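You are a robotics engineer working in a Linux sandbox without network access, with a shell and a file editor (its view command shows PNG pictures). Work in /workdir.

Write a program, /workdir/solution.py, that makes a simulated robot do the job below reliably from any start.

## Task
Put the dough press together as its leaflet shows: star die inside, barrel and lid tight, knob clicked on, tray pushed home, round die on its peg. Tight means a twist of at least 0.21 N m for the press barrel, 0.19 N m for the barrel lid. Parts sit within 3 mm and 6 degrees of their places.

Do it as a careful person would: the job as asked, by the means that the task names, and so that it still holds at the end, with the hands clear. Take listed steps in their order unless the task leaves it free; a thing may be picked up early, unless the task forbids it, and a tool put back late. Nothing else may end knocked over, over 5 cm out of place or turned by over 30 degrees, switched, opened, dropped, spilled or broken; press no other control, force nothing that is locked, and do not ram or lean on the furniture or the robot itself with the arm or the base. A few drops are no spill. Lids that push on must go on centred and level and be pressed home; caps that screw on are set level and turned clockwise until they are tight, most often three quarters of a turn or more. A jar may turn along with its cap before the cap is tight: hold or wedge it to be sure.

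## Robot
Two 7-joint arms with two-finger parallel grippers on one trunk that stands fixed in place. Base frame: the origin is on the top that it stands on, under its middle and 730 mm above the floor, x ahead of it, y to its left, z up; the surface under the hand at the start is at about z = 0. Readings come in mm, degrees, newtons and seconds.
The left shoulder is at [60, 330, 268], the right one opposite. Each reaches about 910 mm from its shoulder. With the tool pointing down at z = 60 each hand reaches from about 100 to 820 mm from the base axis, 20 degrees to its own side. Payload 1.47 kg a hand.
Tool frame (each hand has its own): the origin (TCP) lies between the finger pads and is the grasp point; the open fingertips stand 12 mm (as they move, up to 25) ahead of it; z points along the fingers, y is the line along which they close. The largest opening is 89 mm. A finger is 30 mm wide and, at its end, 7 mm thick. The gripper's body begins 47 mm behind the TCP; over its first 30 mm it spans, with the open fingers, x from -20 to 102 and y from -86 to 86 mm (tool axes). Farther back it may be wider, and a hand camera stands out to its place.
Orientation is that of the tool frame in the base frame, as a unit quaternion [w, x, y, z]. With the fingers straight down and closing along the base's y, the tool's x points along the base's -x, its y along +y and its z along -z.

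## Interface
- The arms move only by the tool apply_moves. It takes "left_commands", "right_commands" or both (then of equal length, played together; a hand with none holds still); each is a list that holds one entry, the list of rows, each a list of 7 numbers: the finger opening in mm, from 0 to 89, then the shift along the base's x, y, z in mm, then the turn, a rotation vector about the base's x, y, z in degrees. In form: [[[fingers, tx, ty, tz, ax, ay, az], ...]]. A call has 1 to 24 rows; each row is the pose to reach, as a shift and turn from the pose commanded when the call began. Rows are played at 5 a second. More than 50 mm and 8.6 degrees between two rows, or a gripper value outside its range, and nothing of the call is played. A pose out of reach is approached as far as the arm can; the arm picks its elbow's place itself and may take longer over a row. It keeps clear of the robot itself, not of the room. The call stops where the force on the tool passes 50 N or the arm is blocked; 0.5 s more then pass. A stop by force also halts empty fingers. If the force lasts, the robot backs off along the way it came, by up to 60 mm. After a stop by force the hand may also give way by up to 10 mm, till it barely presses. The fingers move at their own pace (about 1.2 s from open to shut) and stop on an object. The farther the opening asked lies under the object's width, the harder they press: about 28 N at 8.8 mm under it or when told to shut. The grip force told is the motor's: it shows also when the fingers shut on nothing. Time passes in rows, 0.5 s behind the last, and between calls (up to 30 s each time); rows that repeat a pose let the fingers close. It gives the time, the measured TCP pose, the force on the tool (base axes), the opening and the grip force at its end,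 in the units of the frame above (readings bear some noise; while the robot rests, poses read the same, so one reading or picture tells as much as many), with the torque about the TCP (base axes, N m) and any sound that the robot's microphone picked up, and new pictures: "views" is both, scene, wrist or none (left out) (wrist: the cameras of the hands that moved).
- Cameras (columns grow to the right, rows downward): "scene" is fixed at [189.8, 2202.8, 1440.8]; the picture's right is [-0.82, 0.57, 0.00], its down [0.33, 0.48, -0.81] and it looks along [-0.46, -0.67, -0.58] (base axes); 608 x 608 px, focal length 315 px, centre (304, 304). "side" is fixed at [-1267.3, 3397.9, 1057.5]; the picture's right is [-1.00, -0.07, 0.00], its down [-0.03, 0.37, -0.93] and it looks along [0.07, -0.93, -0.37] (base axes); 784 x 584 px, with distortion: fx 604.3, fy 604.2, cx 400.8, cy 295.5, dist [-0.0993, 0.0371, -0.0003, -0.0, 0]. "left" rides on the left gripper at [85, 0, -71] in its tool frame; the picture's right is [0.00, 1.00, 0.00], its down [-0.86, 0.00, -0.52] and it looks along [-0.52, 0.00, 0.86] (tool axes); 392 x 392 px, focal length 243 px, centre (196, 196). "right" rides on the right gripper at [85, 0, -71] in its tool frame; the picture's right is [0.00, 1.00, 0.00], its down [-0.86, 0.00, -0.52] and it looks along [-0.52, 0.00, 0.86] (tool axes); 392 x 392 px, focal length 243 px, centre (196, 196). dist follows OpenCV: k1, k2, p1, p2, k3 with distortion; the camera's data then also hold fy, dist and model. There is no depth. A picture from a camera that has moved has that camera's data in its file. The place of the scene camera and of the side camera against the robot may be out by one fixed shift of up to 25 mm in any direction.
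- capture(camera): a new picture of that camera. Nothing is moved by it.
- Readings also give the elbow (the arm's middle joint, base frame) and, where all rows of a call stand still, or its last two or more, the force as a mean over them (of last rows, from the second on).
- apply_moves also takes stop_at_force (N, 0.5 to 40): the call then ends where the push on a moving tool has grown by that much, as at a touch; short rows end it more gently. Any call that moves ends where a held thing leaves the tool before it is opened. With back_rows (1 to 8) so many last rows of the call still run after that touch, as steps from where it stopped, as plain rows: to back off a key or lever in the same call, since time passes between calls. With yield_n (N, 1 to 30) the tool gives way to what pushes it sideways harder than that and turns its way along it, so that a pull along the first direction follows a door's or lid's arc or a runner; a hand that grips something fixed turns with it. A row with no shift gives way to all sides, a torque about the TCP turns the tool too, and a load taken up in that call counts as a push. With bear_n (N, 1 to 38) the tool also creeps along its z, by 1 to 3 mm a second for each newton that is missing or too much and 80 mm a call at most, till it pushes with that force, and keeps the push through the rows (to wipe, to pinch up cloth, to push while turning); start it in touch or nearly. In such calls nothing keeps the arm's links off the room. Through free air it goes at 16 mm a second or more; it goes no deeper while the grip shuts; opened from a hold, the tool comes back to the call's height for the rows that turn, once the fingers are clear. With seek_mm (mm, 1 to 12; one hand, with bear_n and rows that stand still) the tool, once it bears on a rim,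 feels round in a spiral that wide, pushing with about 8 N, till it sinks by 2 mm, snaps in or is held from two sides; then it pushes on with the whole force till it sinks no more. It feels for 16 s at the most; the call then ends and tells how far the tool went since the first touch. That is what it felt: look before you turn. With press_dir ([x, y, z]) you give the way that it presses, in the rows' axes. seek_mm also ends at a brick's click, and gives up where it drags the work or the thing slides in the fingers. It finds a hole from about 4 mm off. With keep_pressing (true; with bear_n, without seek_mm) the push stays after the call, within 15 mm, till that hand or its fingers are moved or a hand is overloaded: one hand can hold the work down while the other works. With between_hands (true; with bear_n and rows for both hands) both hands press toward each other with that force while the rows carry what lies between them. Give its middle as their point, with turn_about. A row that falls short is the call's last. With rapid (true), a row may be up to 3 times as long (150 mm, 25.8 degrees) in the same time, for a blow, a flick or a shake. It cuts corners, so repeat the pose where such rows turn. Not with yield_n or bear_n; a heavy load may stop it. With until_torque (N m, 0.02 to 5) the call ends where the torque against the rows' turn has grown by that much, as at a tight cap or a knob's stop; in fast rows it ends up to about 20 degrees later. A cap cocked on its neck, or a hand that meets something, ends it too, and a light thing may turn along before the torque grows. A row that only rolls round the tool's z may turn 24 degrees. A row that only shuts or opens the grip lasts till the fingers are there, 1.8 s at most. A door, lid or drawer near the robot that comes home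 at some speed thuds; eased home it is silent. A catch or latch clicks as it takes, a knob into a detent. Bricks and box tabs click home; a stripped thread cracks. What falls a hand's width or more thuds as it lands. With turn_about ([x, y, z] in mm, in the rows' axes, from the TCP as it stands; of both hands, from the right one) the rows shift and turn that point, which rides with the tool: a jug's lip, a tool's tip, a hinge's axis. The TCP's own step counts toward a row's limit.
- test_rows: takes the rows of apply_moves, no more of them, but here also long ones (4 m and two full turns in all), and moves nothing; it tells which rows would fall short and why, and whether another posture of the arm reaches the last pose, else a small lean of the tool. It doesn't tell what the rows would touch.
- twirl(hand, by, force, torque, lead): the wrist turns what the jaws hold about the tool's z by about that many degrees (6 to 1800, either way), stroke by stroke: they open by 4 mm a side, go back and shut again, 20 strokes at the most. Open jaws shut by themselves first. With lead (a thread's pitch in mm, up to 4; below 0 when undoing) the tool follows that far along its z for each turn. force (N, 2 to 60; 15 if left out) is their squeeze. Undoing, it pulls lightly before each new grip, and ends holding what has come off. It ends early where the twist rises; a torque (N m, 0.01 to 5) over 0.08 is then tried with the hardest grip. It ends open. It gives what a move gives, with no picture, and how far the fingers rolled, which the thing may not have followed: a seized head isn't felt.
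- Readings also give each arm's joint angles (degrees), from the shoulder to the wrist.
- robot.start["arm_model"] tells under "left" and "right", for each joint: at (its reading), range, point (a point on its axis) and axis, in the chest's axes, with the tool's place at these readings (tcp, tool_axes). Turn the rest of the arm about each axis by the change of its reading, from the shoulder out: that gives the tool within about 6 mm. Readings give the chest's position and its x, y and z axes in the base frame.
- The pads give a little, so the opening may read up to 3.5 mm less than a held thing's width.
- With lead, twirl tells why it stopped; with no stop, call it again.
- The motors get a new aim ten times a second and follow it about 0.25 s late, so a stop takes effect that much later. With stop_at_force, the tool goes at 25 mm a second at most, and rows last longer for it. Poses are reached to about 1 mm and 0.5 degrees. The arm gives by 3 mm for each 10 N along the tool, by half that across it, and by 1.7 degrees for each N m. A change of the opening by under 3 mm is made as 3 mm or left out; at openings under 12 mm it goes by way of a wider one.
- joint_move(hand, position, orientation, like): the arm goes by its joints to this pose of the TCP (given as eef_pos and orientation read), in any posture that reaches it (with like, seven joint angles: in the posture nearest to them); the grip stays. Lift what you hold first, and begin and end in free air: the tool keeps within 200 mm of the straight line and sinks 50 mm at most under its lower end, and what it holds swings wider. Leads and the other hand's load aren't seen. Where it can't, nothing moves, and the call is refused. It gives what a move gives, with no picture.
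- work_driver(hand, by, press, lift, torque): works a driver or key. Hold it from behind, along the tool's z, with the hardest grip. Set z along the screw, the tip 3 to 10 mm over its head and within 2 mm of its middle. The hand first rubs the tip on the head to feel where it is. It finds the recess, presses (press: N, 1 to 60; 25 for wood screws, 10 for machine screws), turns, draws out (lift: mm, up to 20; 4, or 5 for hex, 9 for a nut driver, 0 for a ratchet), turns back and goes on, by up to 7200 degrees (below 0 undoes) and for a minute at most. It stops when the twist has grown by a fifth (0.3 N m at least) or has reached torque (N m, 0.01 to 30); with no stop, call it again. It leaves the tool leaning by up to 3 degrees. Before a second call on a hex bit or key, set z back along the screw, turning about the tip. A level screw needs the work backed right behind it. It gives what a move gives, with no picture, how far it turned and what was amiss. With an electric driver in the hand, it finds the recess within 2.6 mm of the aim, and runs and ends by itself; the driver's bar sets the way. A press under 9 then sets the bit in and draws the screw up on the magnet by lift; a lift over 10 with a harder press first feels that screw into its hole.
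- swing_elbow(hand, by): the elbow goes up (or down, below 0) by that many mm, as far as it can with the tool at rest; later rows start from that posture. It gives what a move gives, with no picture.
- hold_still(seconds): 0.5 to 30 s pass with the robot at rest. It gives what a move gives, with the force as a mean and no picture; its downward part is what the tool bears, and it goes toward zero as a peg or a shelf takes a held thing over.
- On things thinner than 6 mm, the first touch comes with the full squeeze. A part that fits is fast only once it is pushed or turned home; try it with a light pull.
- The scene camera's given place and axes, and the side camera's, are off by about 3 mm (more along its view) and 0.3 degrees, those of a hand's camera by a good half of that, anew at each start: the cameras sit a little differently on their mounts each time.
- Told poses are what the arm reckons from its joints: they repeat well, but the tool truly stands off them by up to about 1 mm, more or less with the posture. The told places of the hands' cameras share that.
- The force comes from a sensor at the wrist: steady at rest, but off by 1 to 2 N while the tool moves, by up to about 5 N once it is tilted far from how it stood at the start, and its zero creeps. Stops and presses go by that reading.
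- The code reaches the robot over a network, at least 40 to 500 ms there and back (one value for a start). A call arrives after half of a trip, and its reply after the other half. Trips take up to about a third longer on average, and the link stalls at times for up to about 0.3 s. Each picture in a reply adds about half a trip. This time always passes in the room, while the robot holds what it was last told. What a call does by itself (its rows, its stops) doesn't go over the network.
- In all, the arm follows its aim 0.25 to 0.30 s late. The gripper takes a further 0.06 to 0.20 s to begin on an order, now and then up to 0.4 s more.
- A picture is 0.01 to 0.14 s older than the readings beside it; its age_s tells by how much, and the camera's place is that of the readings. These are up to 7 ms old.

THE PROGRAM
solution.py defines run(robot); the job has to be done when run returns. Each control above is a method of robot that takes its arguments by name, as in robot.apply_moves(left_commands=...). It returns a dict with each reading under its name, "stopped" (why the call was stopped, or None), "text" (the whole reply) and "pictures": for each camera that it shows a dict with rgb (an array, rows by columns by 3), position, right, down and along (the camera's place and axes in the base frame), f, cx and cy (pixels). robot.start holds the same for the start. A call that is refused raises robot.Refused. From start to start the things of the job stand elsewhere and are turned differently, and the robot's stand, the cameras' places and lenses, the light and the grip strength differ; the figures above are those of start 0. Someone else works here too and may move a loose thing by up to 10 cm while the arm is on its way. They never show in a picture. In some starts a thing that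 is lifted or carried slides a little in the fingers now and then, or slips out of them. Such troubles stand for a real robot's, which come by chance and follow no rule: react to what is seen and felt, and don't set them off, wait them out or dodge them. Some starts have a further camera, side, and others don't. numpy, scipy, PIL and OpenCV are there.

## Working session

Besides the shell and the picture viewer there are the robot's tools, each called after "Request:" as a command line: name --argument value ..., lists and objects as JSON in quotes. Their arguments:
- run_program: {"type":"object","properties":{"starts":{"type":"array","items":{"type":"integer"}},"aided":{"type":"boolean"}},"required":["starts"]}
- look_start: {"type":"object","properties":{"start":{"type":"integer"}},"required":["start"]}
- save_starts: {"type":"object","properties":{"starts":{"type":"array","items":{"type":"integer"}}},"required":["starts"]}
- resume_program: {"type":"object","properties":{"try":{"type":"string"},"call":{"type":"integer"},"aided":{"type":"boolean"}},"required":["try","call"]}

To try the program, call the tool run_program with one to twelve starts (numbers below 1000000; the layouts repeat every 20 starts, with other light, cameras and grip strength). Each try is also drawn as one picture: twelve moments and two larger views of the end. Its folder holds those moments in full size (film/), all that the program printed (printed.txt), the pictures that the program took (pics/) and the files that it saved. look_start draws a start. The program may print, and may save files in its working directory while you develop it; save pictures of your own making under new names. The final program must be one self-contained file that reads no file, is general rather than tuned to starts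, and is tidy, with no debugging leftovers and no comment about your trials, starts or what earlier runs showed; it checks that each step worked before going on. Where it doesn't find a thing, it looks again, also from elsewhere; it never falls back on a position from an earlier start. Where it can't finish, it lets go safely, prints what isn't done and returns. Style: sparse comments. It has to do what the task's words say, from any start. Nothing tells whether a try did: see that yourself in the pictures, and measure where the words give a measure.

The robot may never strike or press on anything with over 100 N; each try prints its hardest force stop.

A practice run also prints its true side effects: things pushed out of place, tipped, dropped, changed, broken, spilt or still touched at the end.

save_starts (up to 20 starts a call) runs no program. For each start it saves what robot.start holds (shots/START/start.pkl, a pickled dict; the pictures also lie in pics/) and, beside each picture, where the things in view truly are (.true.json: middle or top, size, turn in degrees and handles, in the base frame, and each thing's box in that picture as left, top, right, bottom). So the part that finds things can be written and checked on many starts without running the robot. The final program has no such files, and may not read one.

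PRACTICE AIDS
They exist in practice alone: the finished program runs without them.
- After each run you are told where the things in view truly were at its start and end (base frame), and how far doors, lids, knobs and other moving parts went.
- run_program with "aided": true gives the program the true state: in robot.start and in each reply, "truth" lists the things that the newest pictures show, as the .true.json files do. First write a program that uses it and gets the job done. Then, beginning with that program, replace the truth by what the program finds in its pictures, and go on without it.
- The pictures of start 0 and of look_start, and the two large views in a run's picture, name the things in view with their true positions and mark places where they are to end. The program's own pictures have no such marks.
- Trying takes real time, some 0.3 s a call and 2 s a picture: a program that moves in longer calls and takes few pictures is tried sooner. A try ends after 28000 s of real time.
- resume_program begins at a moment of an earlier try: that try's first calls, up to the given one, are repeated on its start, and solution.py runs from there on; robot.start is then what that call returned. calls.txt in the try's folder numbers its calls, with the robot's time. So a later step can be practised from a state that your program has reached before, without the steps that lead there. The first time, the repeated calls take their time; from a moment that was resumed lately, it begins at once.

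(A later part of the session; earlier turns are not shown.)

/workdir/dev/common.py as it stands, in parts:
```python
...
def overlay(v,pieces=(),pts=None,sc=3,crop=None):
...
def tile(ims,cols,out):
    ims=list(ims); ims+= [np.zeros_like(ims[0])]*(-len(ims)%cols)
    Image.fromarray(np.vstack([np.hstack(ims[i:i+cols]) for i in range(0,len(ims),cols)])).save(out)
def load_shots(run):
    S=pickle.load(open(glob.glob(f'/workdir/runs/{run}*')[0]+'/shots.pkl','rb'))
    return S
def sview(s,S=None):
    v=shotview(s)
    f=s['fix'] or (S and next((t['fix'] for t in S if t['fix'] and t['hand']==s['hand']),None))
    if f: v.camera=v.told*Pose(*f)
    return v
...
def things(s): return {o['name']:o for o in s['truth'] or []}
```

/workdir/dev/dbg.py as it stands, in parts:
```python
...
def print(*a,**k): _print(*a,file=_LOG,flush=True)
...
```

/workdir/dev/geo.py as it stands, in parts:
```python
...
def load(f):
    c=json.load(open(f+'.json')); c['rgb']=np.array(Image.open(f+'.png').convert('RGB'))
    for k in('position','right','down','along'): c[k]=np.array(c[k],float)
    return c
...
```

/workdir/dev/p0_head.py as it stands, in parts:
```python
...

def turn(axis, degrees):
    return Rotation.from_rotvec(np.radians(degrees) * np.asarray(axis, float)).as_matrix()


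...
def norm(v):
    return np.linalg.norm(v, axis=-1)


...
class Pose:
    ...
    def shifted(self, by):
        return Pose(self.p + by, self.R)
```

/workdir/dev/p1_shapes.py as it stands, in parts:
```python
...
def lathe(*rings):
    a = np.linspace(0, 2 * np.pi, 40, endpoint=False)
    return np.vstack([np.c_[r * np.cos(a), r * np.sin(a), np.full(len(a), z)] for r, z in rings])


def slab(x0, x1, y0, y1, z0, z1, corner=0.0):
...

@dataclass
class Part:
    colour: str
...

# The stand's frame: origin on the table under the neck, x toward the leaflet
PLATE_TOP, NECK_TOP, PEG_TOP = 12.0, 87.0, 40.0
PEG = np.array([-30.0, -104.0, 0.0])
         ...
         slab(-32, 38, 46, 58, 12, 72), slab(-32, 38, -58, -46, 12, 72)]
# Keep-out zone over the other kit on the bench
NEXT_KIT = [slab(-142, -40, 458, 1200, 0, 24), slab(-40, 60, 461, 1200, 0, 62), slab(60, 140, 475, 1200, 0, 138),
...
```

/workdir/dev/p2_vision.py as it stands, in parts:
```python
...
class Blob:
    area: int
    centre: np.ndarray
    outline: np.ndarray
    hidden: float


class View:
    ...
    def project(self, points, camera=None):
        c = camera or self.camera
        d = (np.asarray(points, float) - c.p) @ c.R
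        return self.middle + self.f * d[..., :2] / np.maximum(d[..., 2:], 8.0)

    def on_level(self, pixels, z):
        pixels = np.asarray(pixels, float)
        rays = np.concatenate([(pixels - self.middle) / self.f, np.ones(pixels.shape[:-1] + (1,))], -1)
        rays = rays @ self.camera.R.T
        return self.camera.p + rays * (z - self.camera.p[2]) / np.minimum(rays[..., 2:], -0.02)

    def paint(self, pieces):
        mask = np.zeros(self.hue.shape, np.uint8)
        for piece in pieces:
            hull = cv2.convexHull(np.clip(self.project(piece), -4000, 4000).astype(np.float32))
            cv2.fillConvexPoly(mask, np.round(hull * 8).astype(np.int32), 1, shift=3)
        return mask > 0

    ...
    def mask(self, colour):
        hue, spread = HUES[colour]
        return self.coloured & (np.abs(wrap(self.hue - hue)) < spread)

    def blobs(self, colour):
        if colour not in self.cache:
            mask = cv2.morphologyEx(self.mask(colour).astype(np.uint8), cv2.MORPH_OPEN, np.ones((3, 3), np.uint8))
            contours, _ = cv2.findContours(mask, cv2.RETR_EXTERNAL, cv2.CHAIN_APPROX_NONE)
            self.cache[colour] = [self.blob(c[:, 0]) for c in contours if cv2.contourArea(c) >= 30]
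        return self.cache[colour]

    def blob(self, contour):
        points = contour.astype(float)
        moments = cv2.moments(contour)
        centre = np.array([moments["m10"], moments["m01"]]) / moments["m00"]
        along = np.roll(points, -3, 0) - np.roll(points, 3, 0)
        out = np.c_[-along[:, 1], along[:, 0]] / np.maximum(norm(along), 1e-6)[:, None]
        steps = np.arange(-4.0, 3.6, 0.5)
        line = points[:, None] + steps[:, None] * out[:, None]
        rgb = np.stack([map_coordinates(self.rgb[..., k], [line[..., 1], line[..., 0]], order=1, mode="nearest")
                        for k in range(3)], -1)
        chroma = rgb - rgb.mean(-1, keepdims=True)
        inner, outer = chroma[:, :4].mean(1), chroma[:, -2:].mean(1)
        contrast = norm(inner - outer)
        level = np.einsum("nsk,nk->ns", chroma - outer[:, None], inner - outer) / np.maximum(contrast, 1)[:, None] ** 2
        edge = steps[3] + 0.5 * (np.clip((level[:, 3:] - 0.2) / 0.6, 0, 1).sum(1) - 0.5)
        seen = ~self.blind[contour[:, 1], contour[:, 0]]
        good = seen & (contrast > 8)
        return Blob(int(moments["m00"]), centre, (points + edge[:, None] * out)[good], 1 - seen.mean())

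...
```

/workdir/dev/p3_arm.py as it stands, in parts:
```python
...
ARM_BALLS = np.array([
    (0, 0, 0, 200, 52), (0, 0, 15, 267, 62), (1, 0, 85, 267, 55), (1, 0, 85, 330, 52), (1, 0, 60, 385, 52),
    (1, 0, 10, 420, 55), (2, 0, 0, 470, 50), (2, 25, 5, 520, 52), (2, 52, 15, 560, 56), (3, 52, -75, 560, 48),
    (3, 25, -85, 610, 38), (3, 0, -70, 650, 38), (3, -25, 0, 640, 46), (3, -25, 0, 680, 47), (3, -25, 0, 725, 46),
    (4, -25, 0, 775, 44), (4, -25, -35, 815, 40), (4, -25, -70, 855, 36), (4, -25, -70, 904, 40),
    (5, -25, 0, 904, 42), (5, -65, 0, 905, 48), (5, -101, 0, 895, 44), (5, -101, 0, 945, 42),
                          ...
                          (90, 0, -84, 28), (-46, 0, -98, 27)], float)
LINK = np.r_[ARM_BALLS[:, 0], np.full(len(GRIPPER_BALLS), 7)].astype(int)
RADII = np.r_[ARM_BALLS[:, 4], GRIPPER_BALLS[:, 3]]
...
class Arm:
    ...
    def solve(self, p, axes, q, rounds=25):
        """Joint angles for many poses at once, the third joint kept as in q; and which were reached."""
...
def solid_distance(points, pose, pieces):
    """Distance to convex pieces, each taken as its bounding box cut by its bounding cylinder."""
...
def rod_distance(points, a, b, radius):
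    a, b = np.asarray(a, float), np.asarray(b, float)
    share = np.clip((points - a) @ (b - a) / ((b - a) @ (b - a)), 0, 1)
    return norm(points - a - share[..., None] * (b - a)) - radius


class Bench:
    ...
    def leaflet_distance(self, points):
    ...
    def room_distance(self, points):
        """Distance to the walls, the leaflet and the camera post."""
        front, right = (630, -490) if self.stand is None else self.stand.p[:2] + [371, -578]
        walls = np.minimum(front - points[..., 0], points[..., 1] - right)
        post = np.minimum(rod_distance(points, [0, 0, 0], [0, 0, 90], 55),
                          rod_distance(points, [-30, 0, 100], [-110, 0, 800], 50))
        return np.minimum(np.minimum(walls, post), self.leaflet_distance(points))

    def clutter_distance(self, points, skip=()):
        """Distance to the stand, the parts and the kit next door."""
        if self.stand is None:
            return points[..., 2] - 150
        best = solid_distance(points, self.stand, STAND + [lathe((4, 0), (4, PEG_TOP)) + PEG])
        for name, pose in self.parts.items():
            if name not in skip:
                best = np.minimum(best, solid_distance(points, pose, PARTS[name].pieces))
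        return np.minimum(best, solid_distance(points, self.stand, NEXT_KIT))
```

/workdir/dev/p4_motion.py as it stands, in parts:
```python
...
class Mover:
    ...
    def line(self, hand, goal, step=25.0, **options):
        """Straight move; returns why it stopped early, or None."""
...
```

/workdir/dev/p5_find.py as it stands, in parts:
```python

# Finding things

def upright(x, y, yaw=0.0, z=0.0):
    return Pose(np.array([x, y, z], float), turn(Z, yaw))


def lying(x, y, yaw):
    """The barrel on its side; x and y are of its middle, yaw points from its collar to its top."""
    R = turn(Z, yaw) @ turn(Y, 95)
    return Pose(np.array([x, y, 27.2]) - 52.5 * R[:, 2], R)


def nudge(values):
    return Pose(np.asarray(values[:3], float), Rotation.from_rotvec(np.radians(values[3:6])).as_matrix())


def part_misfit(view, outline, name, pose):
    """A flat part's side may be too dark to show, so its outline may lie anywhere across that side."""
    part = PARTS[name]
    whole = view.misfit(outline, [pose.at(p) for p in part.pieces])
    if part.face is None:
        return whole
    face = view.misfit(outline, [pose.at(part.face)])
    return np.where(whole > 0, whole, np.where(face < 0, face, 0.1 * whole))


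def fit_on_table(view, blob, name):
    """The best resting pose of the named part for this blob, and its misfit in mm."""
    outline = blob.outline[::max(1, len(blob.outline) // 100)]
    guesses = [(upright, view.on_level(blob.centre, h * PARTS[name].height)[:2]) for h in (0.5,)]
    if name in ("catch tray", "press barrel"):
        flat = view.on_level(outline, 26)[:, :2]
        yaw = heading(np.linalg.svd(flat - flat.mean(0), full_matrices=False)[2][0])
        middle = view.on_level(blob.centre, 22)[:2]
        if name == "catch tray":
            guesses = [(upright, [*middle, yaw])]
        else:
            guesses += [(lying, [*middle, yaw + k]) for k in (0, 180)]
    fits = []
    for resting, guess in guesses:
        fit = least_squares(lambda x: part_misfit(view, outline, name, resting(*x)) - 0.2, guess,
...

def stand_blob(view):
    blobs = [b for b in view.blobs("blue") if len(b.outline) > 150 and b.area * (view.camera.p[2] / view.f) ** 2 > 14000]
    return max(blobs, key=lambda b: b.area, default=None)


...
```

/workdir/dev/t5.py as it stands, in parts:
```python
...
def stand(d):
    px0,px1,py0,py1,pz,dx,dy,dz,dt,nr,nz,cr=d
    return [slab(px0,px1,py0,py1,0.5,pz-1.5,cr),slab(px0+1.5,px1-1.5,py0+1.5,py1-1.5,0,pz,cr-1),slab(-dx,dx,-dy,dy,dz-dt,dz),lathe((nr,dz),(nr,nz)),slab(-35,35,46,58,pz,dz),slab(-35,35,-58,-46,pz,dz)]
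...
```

View /workdir/v/a.png

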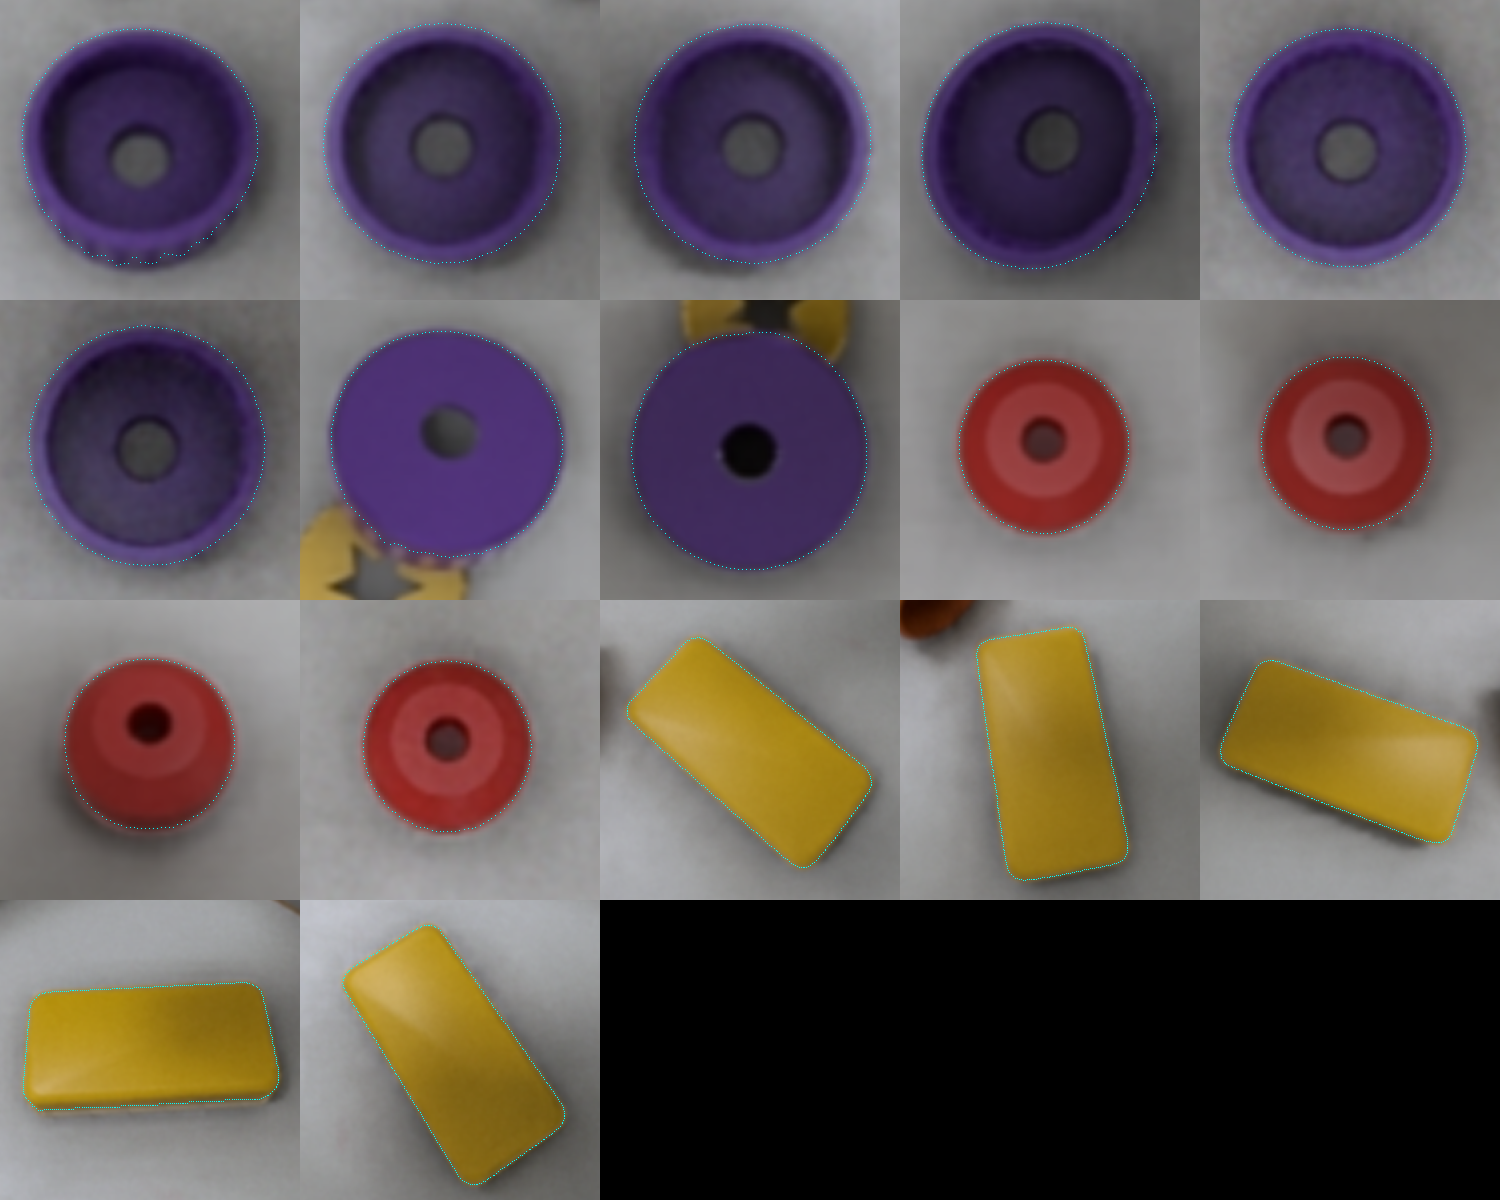

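```bash
cd /workdir; cat > /tmp/a.py <<'E'
exec(open('/workdir/dev/common.py').read())
D=pickle.load(open('/workdir/dev/drops.pkl','rb')); ims=[]
def drawl(im,v,a,b,col,sc):
    P=np.linspace(a,b,60); ok=((P-v.camera.p)@v.camera.R)[:,2]>30
    for q in v.project(P[ok]):
        x,y=(q+0.5)*sc-0.5; cv2.circle(im,(int(im.shape[1]-1-x),int(im.shape[0]-1-y)),1,col,-1)
for run,sy,sx,tgt in (('012_start22',30,370,[271,-510,0]),('012_start27',30,370,[560,-500,0])):
  c=[s for s in D if s['run']==run and (np.array(tgt)-s['position'])@s['along']/norm(np.array(tgt)-s['position'])>0.85]
  c.sort(key=lambda s:norm(np.array(tgt)-s['position']))
  for s in c[:3]:
    v=sview(s); im=np.ascontiguousarray(overlay(v,sc=1.3)); print(s['k'],np.round(s['position']))
    for y,col in ((sy-578,(255,0,0)),(sy-548,(0,0,255))): drawl(im,v,[-100,y,0],[800,y,0],col,1.3)
    drawl(im,v,[sx+371,-600,0],[sx+371,100,0],(0,255,0),1.3)
    ims.append(im)
tile(ims,3,'/workdir/v/a.png')
E
python3 /tmp/a.py
```

```text
16 [ 486. -365.  232.]
17 [ 412. -392.  436.]
31 [ 416. -340.  446.]
26 [ 496. -340.  445.]
8 [ 321. -218.  426.]
51 [ 313. -212.  447.]
```

View /workdir/v/a.png

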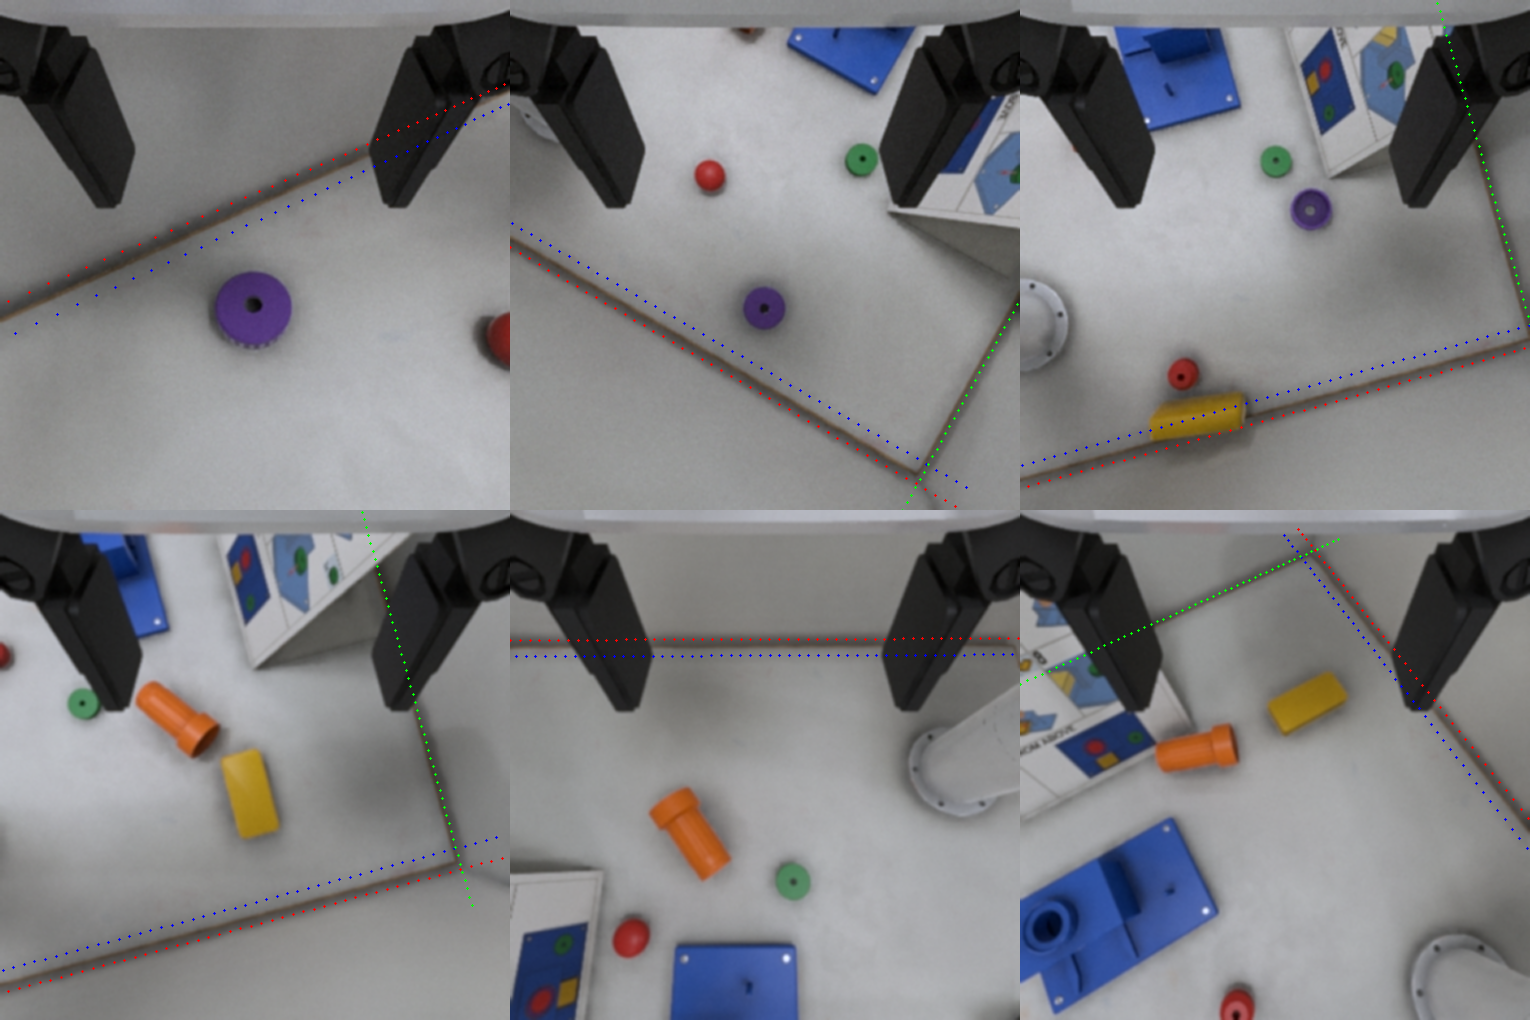

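```bash
cd /workdir; cat > /tmp/a.py <<'E'
exec(open('/workdir/dev/common.py').read())
ims=[]
for r,k in (('010_start12',47),('010_start17',17),('010_start17',25),('010_start12',17)):
    S=load_shots(r); v=sview(S[k],S)
    im=np.ascontiguousarray(overlay(v,[],sc=3)).astype(float); im=np.ascontiguousarray(np.clip(255*(im/255)**0.6,0,255).astype(np.uint8))
    def px(p): q=(v.project(p)+0.5)*3-0.5; return (int(1175-q[0]),int(1175-q[1]))
    for box,col in (((-70,70,-20,20,88,110),(255,255,0)),):
        C=np.array(list(itertools.product(box[:2],box[2:4],box[4:])),float)
        for a,b in itertools.combinations(C,2):
            if (a!=b).sum()==1: cv2.line(im,px(a),px(b),col,1)
    for z in (0,40):
        for p in lathe((51,z)): cv2.circle(im,px(p),1,(255,0,0),-1)
    c=px(np.array([0,0,70.])); im=np.pad(im,((300,300),(300,300),(0,0)))[c[1]:c[1]+600,c[0]:c[0]+600]; ims.append(im)
tile(ims,2,'/workdir/v/a.png')
E
python3 /tmp/a.py
```

```text
(no output)
```

View /workdir/v/a.png

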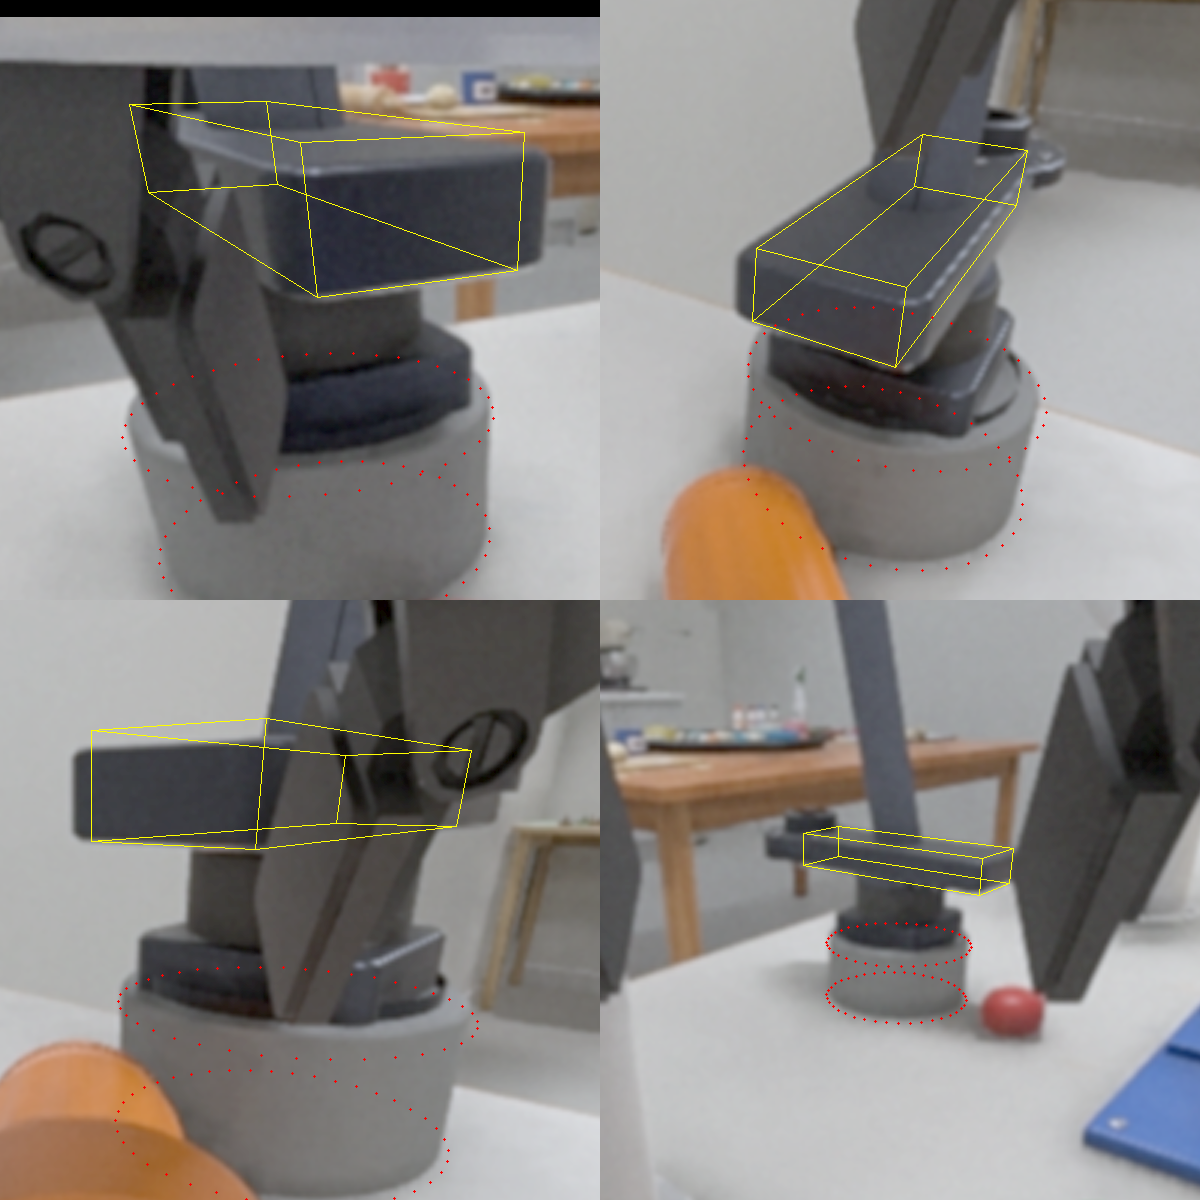

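```bash
cd /workdir; cp -r dev dev_bak2; rm dev_bak2/*.pkl; grep -h "twirl\|screw_on<attempt {'by'" runs/010_start19/log.txt | cut -c1-600; python3 - <<'E'
def sub(f,a,b,n=1):
    s=open('dev/'+f).read(); assert s.count(a)>=1,(f,a); open('dev/'+f,'w').write(s.replace(a,b,n))
def between(f,a,b,new):
    s=open('dev/'+f).read(); i=s.index(a); k=s.index(b,i) if b else len(s); open('dev/'+f,'w').write(s[:i]+new+s[k:])
sub('p0_head.py','''def turn(axis''','''class Missing(Trouble):
    """A part is nowhere to be seen."""


def turn(axis''')
sub('p0_head.py','''        return Pose(self.p + by, self.R)
''','''        return Pose(self.p + by, self.R)

    def backed(self, by):
        return self.shifted(-by * self.R[:, 2])

    @property
    def tilt(self):
        return float(np.degrees(np.arccos(np.clip(self.R[2, 2], -1, 1))))


def upright(x=0.0, y=0.0, yaw=0.0, z=0.0):
    return Pose(np.array([x, y, z], float), turn(Z, yaw))
''')
between('p1_shapes.py','@dataclass\nclass Part',"# The stand's frame",'''def spokes(*radii):
    return np.stack([lathe((r, 0))[::2] for r in np.linspace(*radii, 12)], 1)


@dataclass
class Part:
    """lies: the tilts at which it can rest; face: its flat top; cavity: lines across the rim of its open side."""
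    colour: str
    pieces: list
    width: float
    height: float
    lies: tuple
    face: np.ndarray = None
    cavity: np.ndarray = None

    @property
    def middle(self):
        return self.height / 2 * Z

    def at(self, pose):
        return [pose.at(piece) for piece in self.pieces]

    def resting(self, R):
        """Its pose on the table, turned so, with its middle over the origin."""
        return Pose(-R @ self.middle * [1, 1, 0] - (np.vstack(self.pieces) @ R[2]).min() * Z, R)


STAR_DIE, BARREL, PLUNGER, LID, KNOB, TRAY, ROUND_DIE = STEPS = (
    "star die", "press barrel", "plunger", "barrel lid", "palm knob", "catch tray", "round die")
DIE = [lathe((20.6, 0), (21.2, 11))], 43, 12, (0, 90), lathe((21.2, 11))
PARTS = {
    STAR_DIE: Part("yellow", *DIE),
    BARREL: Part("orange", [lathe((29.4, 0), (29.4, 24)), lathe((23, 10), (23, 85)), lathe((22, 80), (22, 104))],
                 47, 105, (0, 95, 180)),
    PLUNGER: Part("red", [lathe((12, 0), (16.7, 3.7), (17, 15.5)), lathe((5.6, 5), (5.6, 112)),
                          lathe((4, 100), (4, 123), (2, 125))], 12, 125, (0, 96)),
    LID: Part("purple", [lathe((26.2, 0), (27.8, 17), (27.4, 18.5))], 56, 20, (0, 90, 180), lathe((25, 18.5)),
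              spokes(26, 16)),
    KNOB: Part("red", [lathe((12, 0), (18, 4), (19.7, 10), (20.2, 15), (19.5, 20), (16.5, 25), (10, 28.3), (3, 30))],
               41, 30, (0, 90, 180), None, spokes(9, 1)),
    TRAY: Part("yellow", [np.vstack([slab(-57.3, 57.3, -27.8, 27.8, 24, 25, 7.5), slab(-55.2, 55.2, -27.6, 27.6, 0, 1, 7.5)])],
               56, 26, (0, 90, 180), slab(-57.3, 57.3, -27.8, 27.8, 25, 25, 7.5),
               np.array([np.linspace([x, 26 * s, 26], [x, 10 * s, 26], 12) for x in range(-40, 41, 10) for s in (1, -1)])),
    ROUND_DIE: Part("green", *DIE),
}


def resting_poses(name):
    part = PARTS[name]
    turns = [turn(Y, tilt) for tilt in part.lies] + [turn(X, 90)] * (name == TRAY)
    return [part.resting(R) for R in turns]


def nearest_rest(name, pose):
    """The resting pose most like this pose."""
    up = pose.R[2]
    up = np.abs(up * [1, 1, 0]) + up * Z if name == TRAY else np.array([np.hypot(*up[:2]), 0, up[2]])
    return max(resting_poses(name), key=lambda rest: np.abs(rest.R[2, :2]) @ up[:2] + rest.R[2, 2] * up[2])


''')
sub('p1_shapes.py','''# Keep-out zone''','''FITTINGS = [lathe((4, 0), (4, PEG_TOP)) + PEG, slab(-78, 41, 29, 38, 12, 20), slab(-78, 41, -38, -29, 12, 20)]
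# Keep-out zone''')
# vision
sub('p2_vision.py','''    area: int
    centre: np.ndarray
    outline: np.ndarray
    hidden: float
''','''    """beside: which outline points have another colour next to them; hidden: the share of the outline out of view."""
    area: int
    centre: np.ndarray
    outline: np.ndarray
    beside: np.ndarray
    hidden: float
''')
sub('p2_vision.py','''(points + edge[:, None] * out)[good], 1 - seen.mean())''','''(points + edge[:, None] * out)[good], norm(outer[good]) > 20,
                    1 - seen.mean())''')
between('p2_vision.py','    def on_level','    def paint','''    def ray(self, pixel):
        way = self.camera.R @ np.r_[(pixel - self.middle) / self.f, 1]
        return way / norm(way)

    def on_level(self, pixel, z):
        way = self.ray(pixel)
        return self.camera.p + way * (z - self.camera.p[2]) / min(way[2], -0.02)

    def scale(self, point):
        """Millimetres to a pixel at this point."""
        return norm(point - self.camera.p) / self.f

''')
# arm and room
sub('p3_arm.py','(1, 0, 85, 267, 55)','(1, 0, 85, 267, 58)'); sub('p3_arm.py','(3, 52, -75, 560, 48)','(3, 52, -75, 560, 59)')
sub('p3_arm.py','(4, -25, -70, 904, 40)','(4, -25, -70, 904, 45)')
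between('p3_arm.py','        front, right = (630','    def clutter_distance','''        front, right = (630, -490) if self.stand is None else self.stand.p[:2] + [371, -575]
        walls = np.minimum(front - points[..., 0], points[..., 1] - right)
        post = np.minimum(solid_distance(points, upright(), POST_FOOT), rod_distance(points, *POST))
        return np.minimum(np.minimum(walls, post), self.leaflet_distance(points))

''')
sub('p3_arm.py','STAND + [lathe((4, 0), (4, PEG_TOP)) + PEG]','STAND + FITTINGS')
sub('p3_arm.py','''LINK = np.r_''','''# The camera post between the arms
POST_FOOT = [lathe((54, 0), (54, 62)), lathe((40, 62), (40, 90)), slab(-100, 70, -25, 25, 88, 107)]
POST = [-22, 0, 107], [-120, 0, 800], 34
LINK = np.r_''')
between('p5_find.py','\n\n# Finding things','def stand_blob','''

# Finding things

def nudge(values):
    return Pose(np.asarray(values[:3], float), Rotation.from_rotvec(np.radians(values[3:6])).as_matrix())


def part_misfit(view, outline, part, pose):
    """A flat part's side may be too dark to show, so its outline may lie anywhere across that side."""
    whole = view.misfit(outline, part.at(pose))
    if part.face is None:
        return whole
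    face = pose.at(part.face if pose.R[2, 2] > 0 else 2 * part.middle - part.face)
    face = view.misfit(outline, [face])
    return np.where(whole > 0, whole, np.where(face < 0, face, 0.1 * whole))


def blob_misfit(sights, part, pose):
    """Misfit of the outlines in (view, blob) pairs; where another colour borders one, it may hide the part."""
    misfits = []
    for view, blob in sights:
        some = slice(None, None, max(1, len(blob.outline) // 80))
        misfit = part_misfit(view, blob.outline[some], part, pose) - 0.2
        misfits.append(np.where(blob.beside[some] & (misfit < 0), 0.3 * misfit, misfit))
    return np.concatenate(misfits)


def bare_share(view, part, pose):
    """How much of the part's silhouette lacks its colour."""
    shown = view.paint(part.at(pose)) & ~view.blind
    lacking = shown & ~view.mask(part.colour)
    return (lacking.sum() - 0.5 * (lacking & view.coloured).sum() + 1) / (shown.sum() + 1)


def fit_pose(sights, part, guess, freedoms):
    """Fit the first so many of x, y, yaw, z and the two tilts. Returns the pose and its misfit in mm."""
    middle = guess.at(part.middle)

    def moved(values):
        x, y, yaw, z, roll, pitch = np.r_[values, np.zeros(6 - freedoms)]
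        return nudge([*(middle + [x, y, z]), roll, pitch, yaw]) * guess.shifted(-middle)

    fit = least_squares(lambda x: np.r_[blob_misfit(sights, part, moved(x)), 0.03 * x], np.zeros(freedoms),
                        loss="soft_l1", f_scale=0.5, max_nfev=25, method="dogbox")
    pose = moved(fit.x)
    error = np.sqrt(np.minimum(fit.fun[:-freedoms] ** 2, 36).mean()) * np.mean([v.scale(middle) for v, _ in sights])
    return pose, error + 10 * max(0.0, np.mean([bare_share(v, part, pose) for v, _ in sights]) - 0.4)


def fit_resting(sights, name, rest, middle, freedoms):
    """Fit the part in this resting pose, turned any way about the vertical."""
    part = PARTS[name]
    yaws = range(0, 360, 20) if name == TRAY or 1 < rest.tilt < 179 else [0]
    guesses = [upright(*middle[:2], yaw, middle[2] - rest.at(part.middle)[2]) * rest for yaw in yaws]
    costs = np.array([np.abs(blob_misfit(sights, part, guess)).mean() for guess in guesses])
    best = int(np.argmin(costs))
    tries = {best, (best + len(yaws) // 2) % len(yaws)}
    return min((fit_pose(sights, part, guesses[k], freedoms) for k in tries), key=lambda fit: fit[1])


def crossing(sights):
    """The point nearest to the lines of sight to these blobs, and how far they miss it."""
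    across = [np.eye(3) - np.outer(*[view.ray(blob.centre)] * 2) for view, blob in sights]
    eyes = [view.camera.p for view, _ in sights]
    point = np.linalg.solve(sum(across) + 1e-6 * np.eye(3), sum(a @ eye for a, eye in zip(across, eyes)))
    return point, max(norm(a @ (point - eye)) for a, eye in zip(across, eyes))


def right_way_up(views, part, pose):
    """A lid, knob or tray has the same outline both ways up; tell them by whether the face in view is the open one."""
    flipped = pose * Pose(2 * part.middle, turn(Y, 180))
    outward = np.sign(part.cavity[0, 0, 2] - 1)
    facing = [(outward * p.R[:, 2] @ (view.camera.p - p.p) / norm(view.camera.p - p.p), view, p, q)
              for view in views for p, q in ((pose, flipped), (flipped, pose))]
    facing.sort(key=lambda f: -f[0])
    contrasts = []
    for cosine, view, open_up, _ in facing:
        if cosine > facing[0][0] - 0.15 and open_up is facing[0][2]:
            pixels = view.project(open_up.at(part.cavity))
            value = map_coordinates(view.value, [pixels[..., 1], pixels[..., 0]], order=1, mode="nearest")
            contrasts.append(np.median(1 - value.min(1) / np.maximum(value.max(1), 1)))
    return facing[0][2] if np.median(contrasts) > 0.16 else facing[0][3]


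def fit_anywhere(sights, name, hunches=()):
    """The pose of a part that may lie any way up and on anything, from two views or more; and its misfit in mm."""
    part, middle = PARTS[name], crossing(sights)[0]
    fits = [fit_resting(sights, name, rest, middle, 4) for rest in resting_poses(name)]
    fits = sorted(fits + [fit_pose(sights, part, hunch, 4) for hunch in hunches], key=lambda fit: fit[1])
    askew = min((fit_pose(sights, part, pose, 6) for pose, _ in fits[:3]), key=lambda fit: fit[1])
    level = askew[1] > 0.7 * fits[0][1] - 0.1 or norm(askew[0].R[2] - fits[0][0].R[2]) < 0.08
    pose, error = fits[0] if level else askew
    if part.cavity is not None:
        pose = fit_pose(sights, part, right_way_up([view for view, _ in sights], part, pose), 4 if level else 6)[0]
    elif part.height < 15 and pose.tilt > 90:
        pose = pose * Pose(2 * part.middle, turn(Y, 180))
    lowest = np.vstack(part.at(pose))[:, 2].min()
    return pose.shifted(-lowest * Z * (abs(lowest) < 2.5)), error


def fit_slide(view, part, guess):
    """How far a held part hangs below its guessed pose, or None where the view doesn't show it there."""
    points = np.vstack([np.empty((0, 2))] + [blob.outline[::2] for blob in view.blobs(part.colour)])
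    if len(points) < 30:
        return None
    slides = np.arange(-12.0, 15.0, 0.5)
    hits = np.array([np.exp(-(part_misfit(view, points, part, guess.shifted(-s * Z)) / 1.5) ** 2).sum() for s in slides])
    weights = np.maximum(hits - 0.7 * hits.max() - 0.3 * np.median(hits), 0) * (np.abs(slides - slides[hits.argmax()]) < 3)
    slide = weights @ slides / max(weights.sum(), 1e-9)
    return slide if hits.max() > 12 and bare_share(view, part, guess.shifted(-slide * Z)) < 0.55 else None


''')
E
cat >> dev/common.py <<'E'
def middle(n): return PARTS[n].middle
def tilt(p): return p.tilt
E
cat > dev/t9.py <<'E'
exec(open('/workdir/dev/common.py').read())
import time
D=pickle.load(open('/workdir/dev/data.pkl','rb')); out={}
for s in D:
    if not s['load']: continue
    n,p,R=s['load']; o=things(s).get(n)
    if not o: continue
    T=Pose(*s['pose']); P=T*Pose(p,R); d=np.array(o['centre'])-P.at(middle(n))
    if norm(d)>15 or o['tilt']>170: continue
    v=sview(s); sl=fit_slide(v,PARTS[n],P)
    if '<pick' in s['tag'] : first=(sl,-d[2]); out.setdefault(n+' first',[]).append(sl if sl is not None else np.nan); continue
    if sl is None or first[0] is None: print('none',s['run'],s['k'],n); continue
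    tr=-d[2]-first[1]; e=sl-first[0]-tr; out.setdefault(n,[]).append(e)
    if abs(e)>1.6 or abs(tr)>2.5: print(s['run'][4:],s['k'],n,s['tag'].split('<')[2],f'true {tr:.1f} est {sl-first[0]:.1f} first {first[0]:.1f}')
for n,e in out.items(): e=np.array(e); print(n,len(e),np.isnan(e).sum(),f'{np.nanmean(e):.2f} {np.nanstd(e):.2f} {np.nanmax(np.abs(e)):.1f}')
E
python3 dev/t9.py
```

```text
118 t235.6 r screw_on<attempt {'by': 1200, 'force': 15, 'torque': 0.35, 'lead': 3} p[370.4  30.8 160.4] tilt0.4 F[-0.2 -0.3 -0.3] M[0.04, -0.02, 0.0] w69.8/0.1 q[35, 6, 15, 122, -2, 52, -1] !! fingers rolled: 718.0 | strokes: 6 | stopped: the twist at the wrist rose to the torque asked for
231 t463.7 l screw_on<attempt {'by': 1200, 'force': 15, 'torque': 0.35, 'lead': 3} p[370.5  30.1 191.8] tilt0.6 F[ 0.1  0.2 -0.9] M[-0.03, 0.01, 0.0] w69.4/0.0 q[29, -5, 15, 128, 2, 57, -43] !! fingers rolled: 704.0 | strokes: 6 | stopped: the twist at the wrist rose to the torque asked for
start0 61 press barrel set_down true -1.8 est -4.0 first 2.2
start0 81 plunger lower true 8.0 est 9.2 first 4.1
start0 82 plunger lower true 9.1 est 6.5 first 4.1
start0 83 plunger lower true 8.2 est -12.4 first 4.1
none 009_start0 84 plunger
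none 009_start0 85 plunger
none 009_start0 86 plunger
start0 87 plunger set_down true 6.3 est 7.1 first 4.1
start0 92 plunger lower true 0.5 est -1.1 first 4.9
start0 93 plunger lower true 0.7 est 8.6 first 4.9
none 009_start0 94 plunger
start2 29 plunger lower true 0.6 est -1.3 first 3.2
start2 31 plunger lower true 0.1 est -3.2 first 3.2
start3 22 press barrel set_down true -1.1 est -8.6 first 1.2
start3 26 press barrel lower true 3.0 est 3.0 first 0.6
start3 27 press barrel lower true 3.4 est 3.2 first 0.6
start3 28 press barrel lower true 3.4 est 2.9 first 0.6
start3 29 press barrel lower true 2.9 est 2.4 first 0.6
start3 30 press barrel lower true 2.7 est 2.2 first 0.6
start3 44 plunger lower true -0.0 est -1.8 first 5.0
start3 53 barrel lid lower true -0.9 est 1.1 first -1.0
start4 31 plunger lower true -0.0 est -2.1 first 4.7
start4 32 plunger lower true 0.1 est -3.3 first 4.7
start5 19 press barrel set_down true -0.3 est -2.0 first 0.7
start5 30 plunger lower true 0.8 est -3.0 first 5.0
start5 31 plunger lower true 0.2 est -2.9 first 5.0
none 009_start5 32 plunger
start6 19 press barrel set_down true -1.3 est -5.2 first 0.3
start6 30 plunger lower true -0.1 est -1.7 first 4.5
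start6 31 plunger lower true 0.5 est -1.8 first 4.5
none 009_start6 32 plunger
start6 39 barrel lid lower true 0.3 est 3.0 first -1.4
start6 46 palm knob lower true 0.4 est -1.5 first 0.5
start6 61 round die lower true 0.3 est -1.3 first -0.9
start7 19 press barrel set_down true -0.6 est -2.3 first 0.6
start7 30 plunger lower true 0.1 est -3.3 first 4.8
start7 31 plunger lower true 0.2 est -3.3 first 4.8
start7 32 plunger lower true 0.1 est -3.5 first 4.8
start7 39 barrel lid lower true 0.2 est 1.9 first -1.1
start7 61 round die lower true 0.4 est 2.3 first -1.2
start8 36 plunger lower true 0.6 est 2.4 first 4.0
none 009_start8 38 plunger
start8 60 catch tray slide_in true -0.1 est 1.8 first -0.3
start11 26 press barrel lower true 4.4 est 4.1 first 0.1
start11 27 press barrel lower true 4.4 est 3.6 first 0.1
start11 28 press barrel lower true 4.5 est 3.6 first 0.1
start11 29 press barrel lower true 4.0 est 3.1 first 0.1
start11 43 plunger lower true 0.3 est 2.3 first 4.5
start11 44 plunger lower true 0.4 est -1.9 first 4.5
start11 45 plunger lower true 0.3 est -3.2 first 4.5
start11 50 barrel lid lower true -2.9 est -3.4 first -0.6
start11 51 barrel lid lower true -3.1 est -3.3 first -0.6
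start11 52 barrel lid lower true -3.0 est -2.8 first -0.6
start12 32 plunger lower true 1.0 est -1.4 first 4.9
none 010_start12 33 plunger
start12 40 barrel lid lower true 0.3 est 2.4 first -1.5
start12 61 catch tray set_down true 8.8 est 9.8 first 0.5
start12 69 catch tray set_down true -0.1 est 1.6 first -1.2
start13 31 plunger lower true 1.0 est -0.7 first 5.2
none 010_start13 32 plunger
start13 48 palm knob lower true 0.7 est -1.3 first 0.3
start14 33 plunger lower true 0.1 est -3.8 first 5.1
start15 34 plunger lower true -0.1 est 1.6 first 4.4
none 010_start15 36 plunger
start15 56 catch tray set_down true -0.1 est -2.1 first 3.8
start18 30 plunger lower true 0.2 est -2.2 first 3.9
none 010_start18 32 plunger
start18 56 catch tray slide_in true 4.1 est 6.9 first -0.3
start18 57 catch tray slide_in true 3.9 est 6.8 first -0.3
start18 58 catch tray slide_in true 3.9 est 3.7 first -0.3
start19 19 press barrel set_down true -1.0 est -2.7 first 0.6
none 010_start19 42 plunger
start19 48 barrel lid lower true 0.4 est 2.1 first -2.0
start19 49 barrel lid lower true 0.1 est 2.0 first -2.0
start9 32 plunger lower true 0.1 est -1.9 first 3.1
start9 39 barrel lid lower true 0.2 est 2.2 first -1.5
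star die first 19 0 -0.70 0.25 1.0
star die 60 0 0.17 0.41 1.0
press barrel first 38 0 0.37 0.57 2.2
press barrel 83 0 -0.56 1.02 7.4
plunger first 19 0 4.42 0.61 5.2
plunger 45 0 -1.60 3.53 20.6
barrel lid first 17 0 -1.23 0.33 2.0
barrel lid 48 0 1.02 0.65 2.7
palm knob first 19 0 0.16 0.47 1.4
palm knob 49 0 -0.51 0.59 2.0
catch tray first 25 0 -0.27 0.95 3.8
catch tray 48 0 0.15 0.96 2.9
round die first 14 0 -0.85 0.23 1.2
round die 36 0 0.26 0.90 1.9
```

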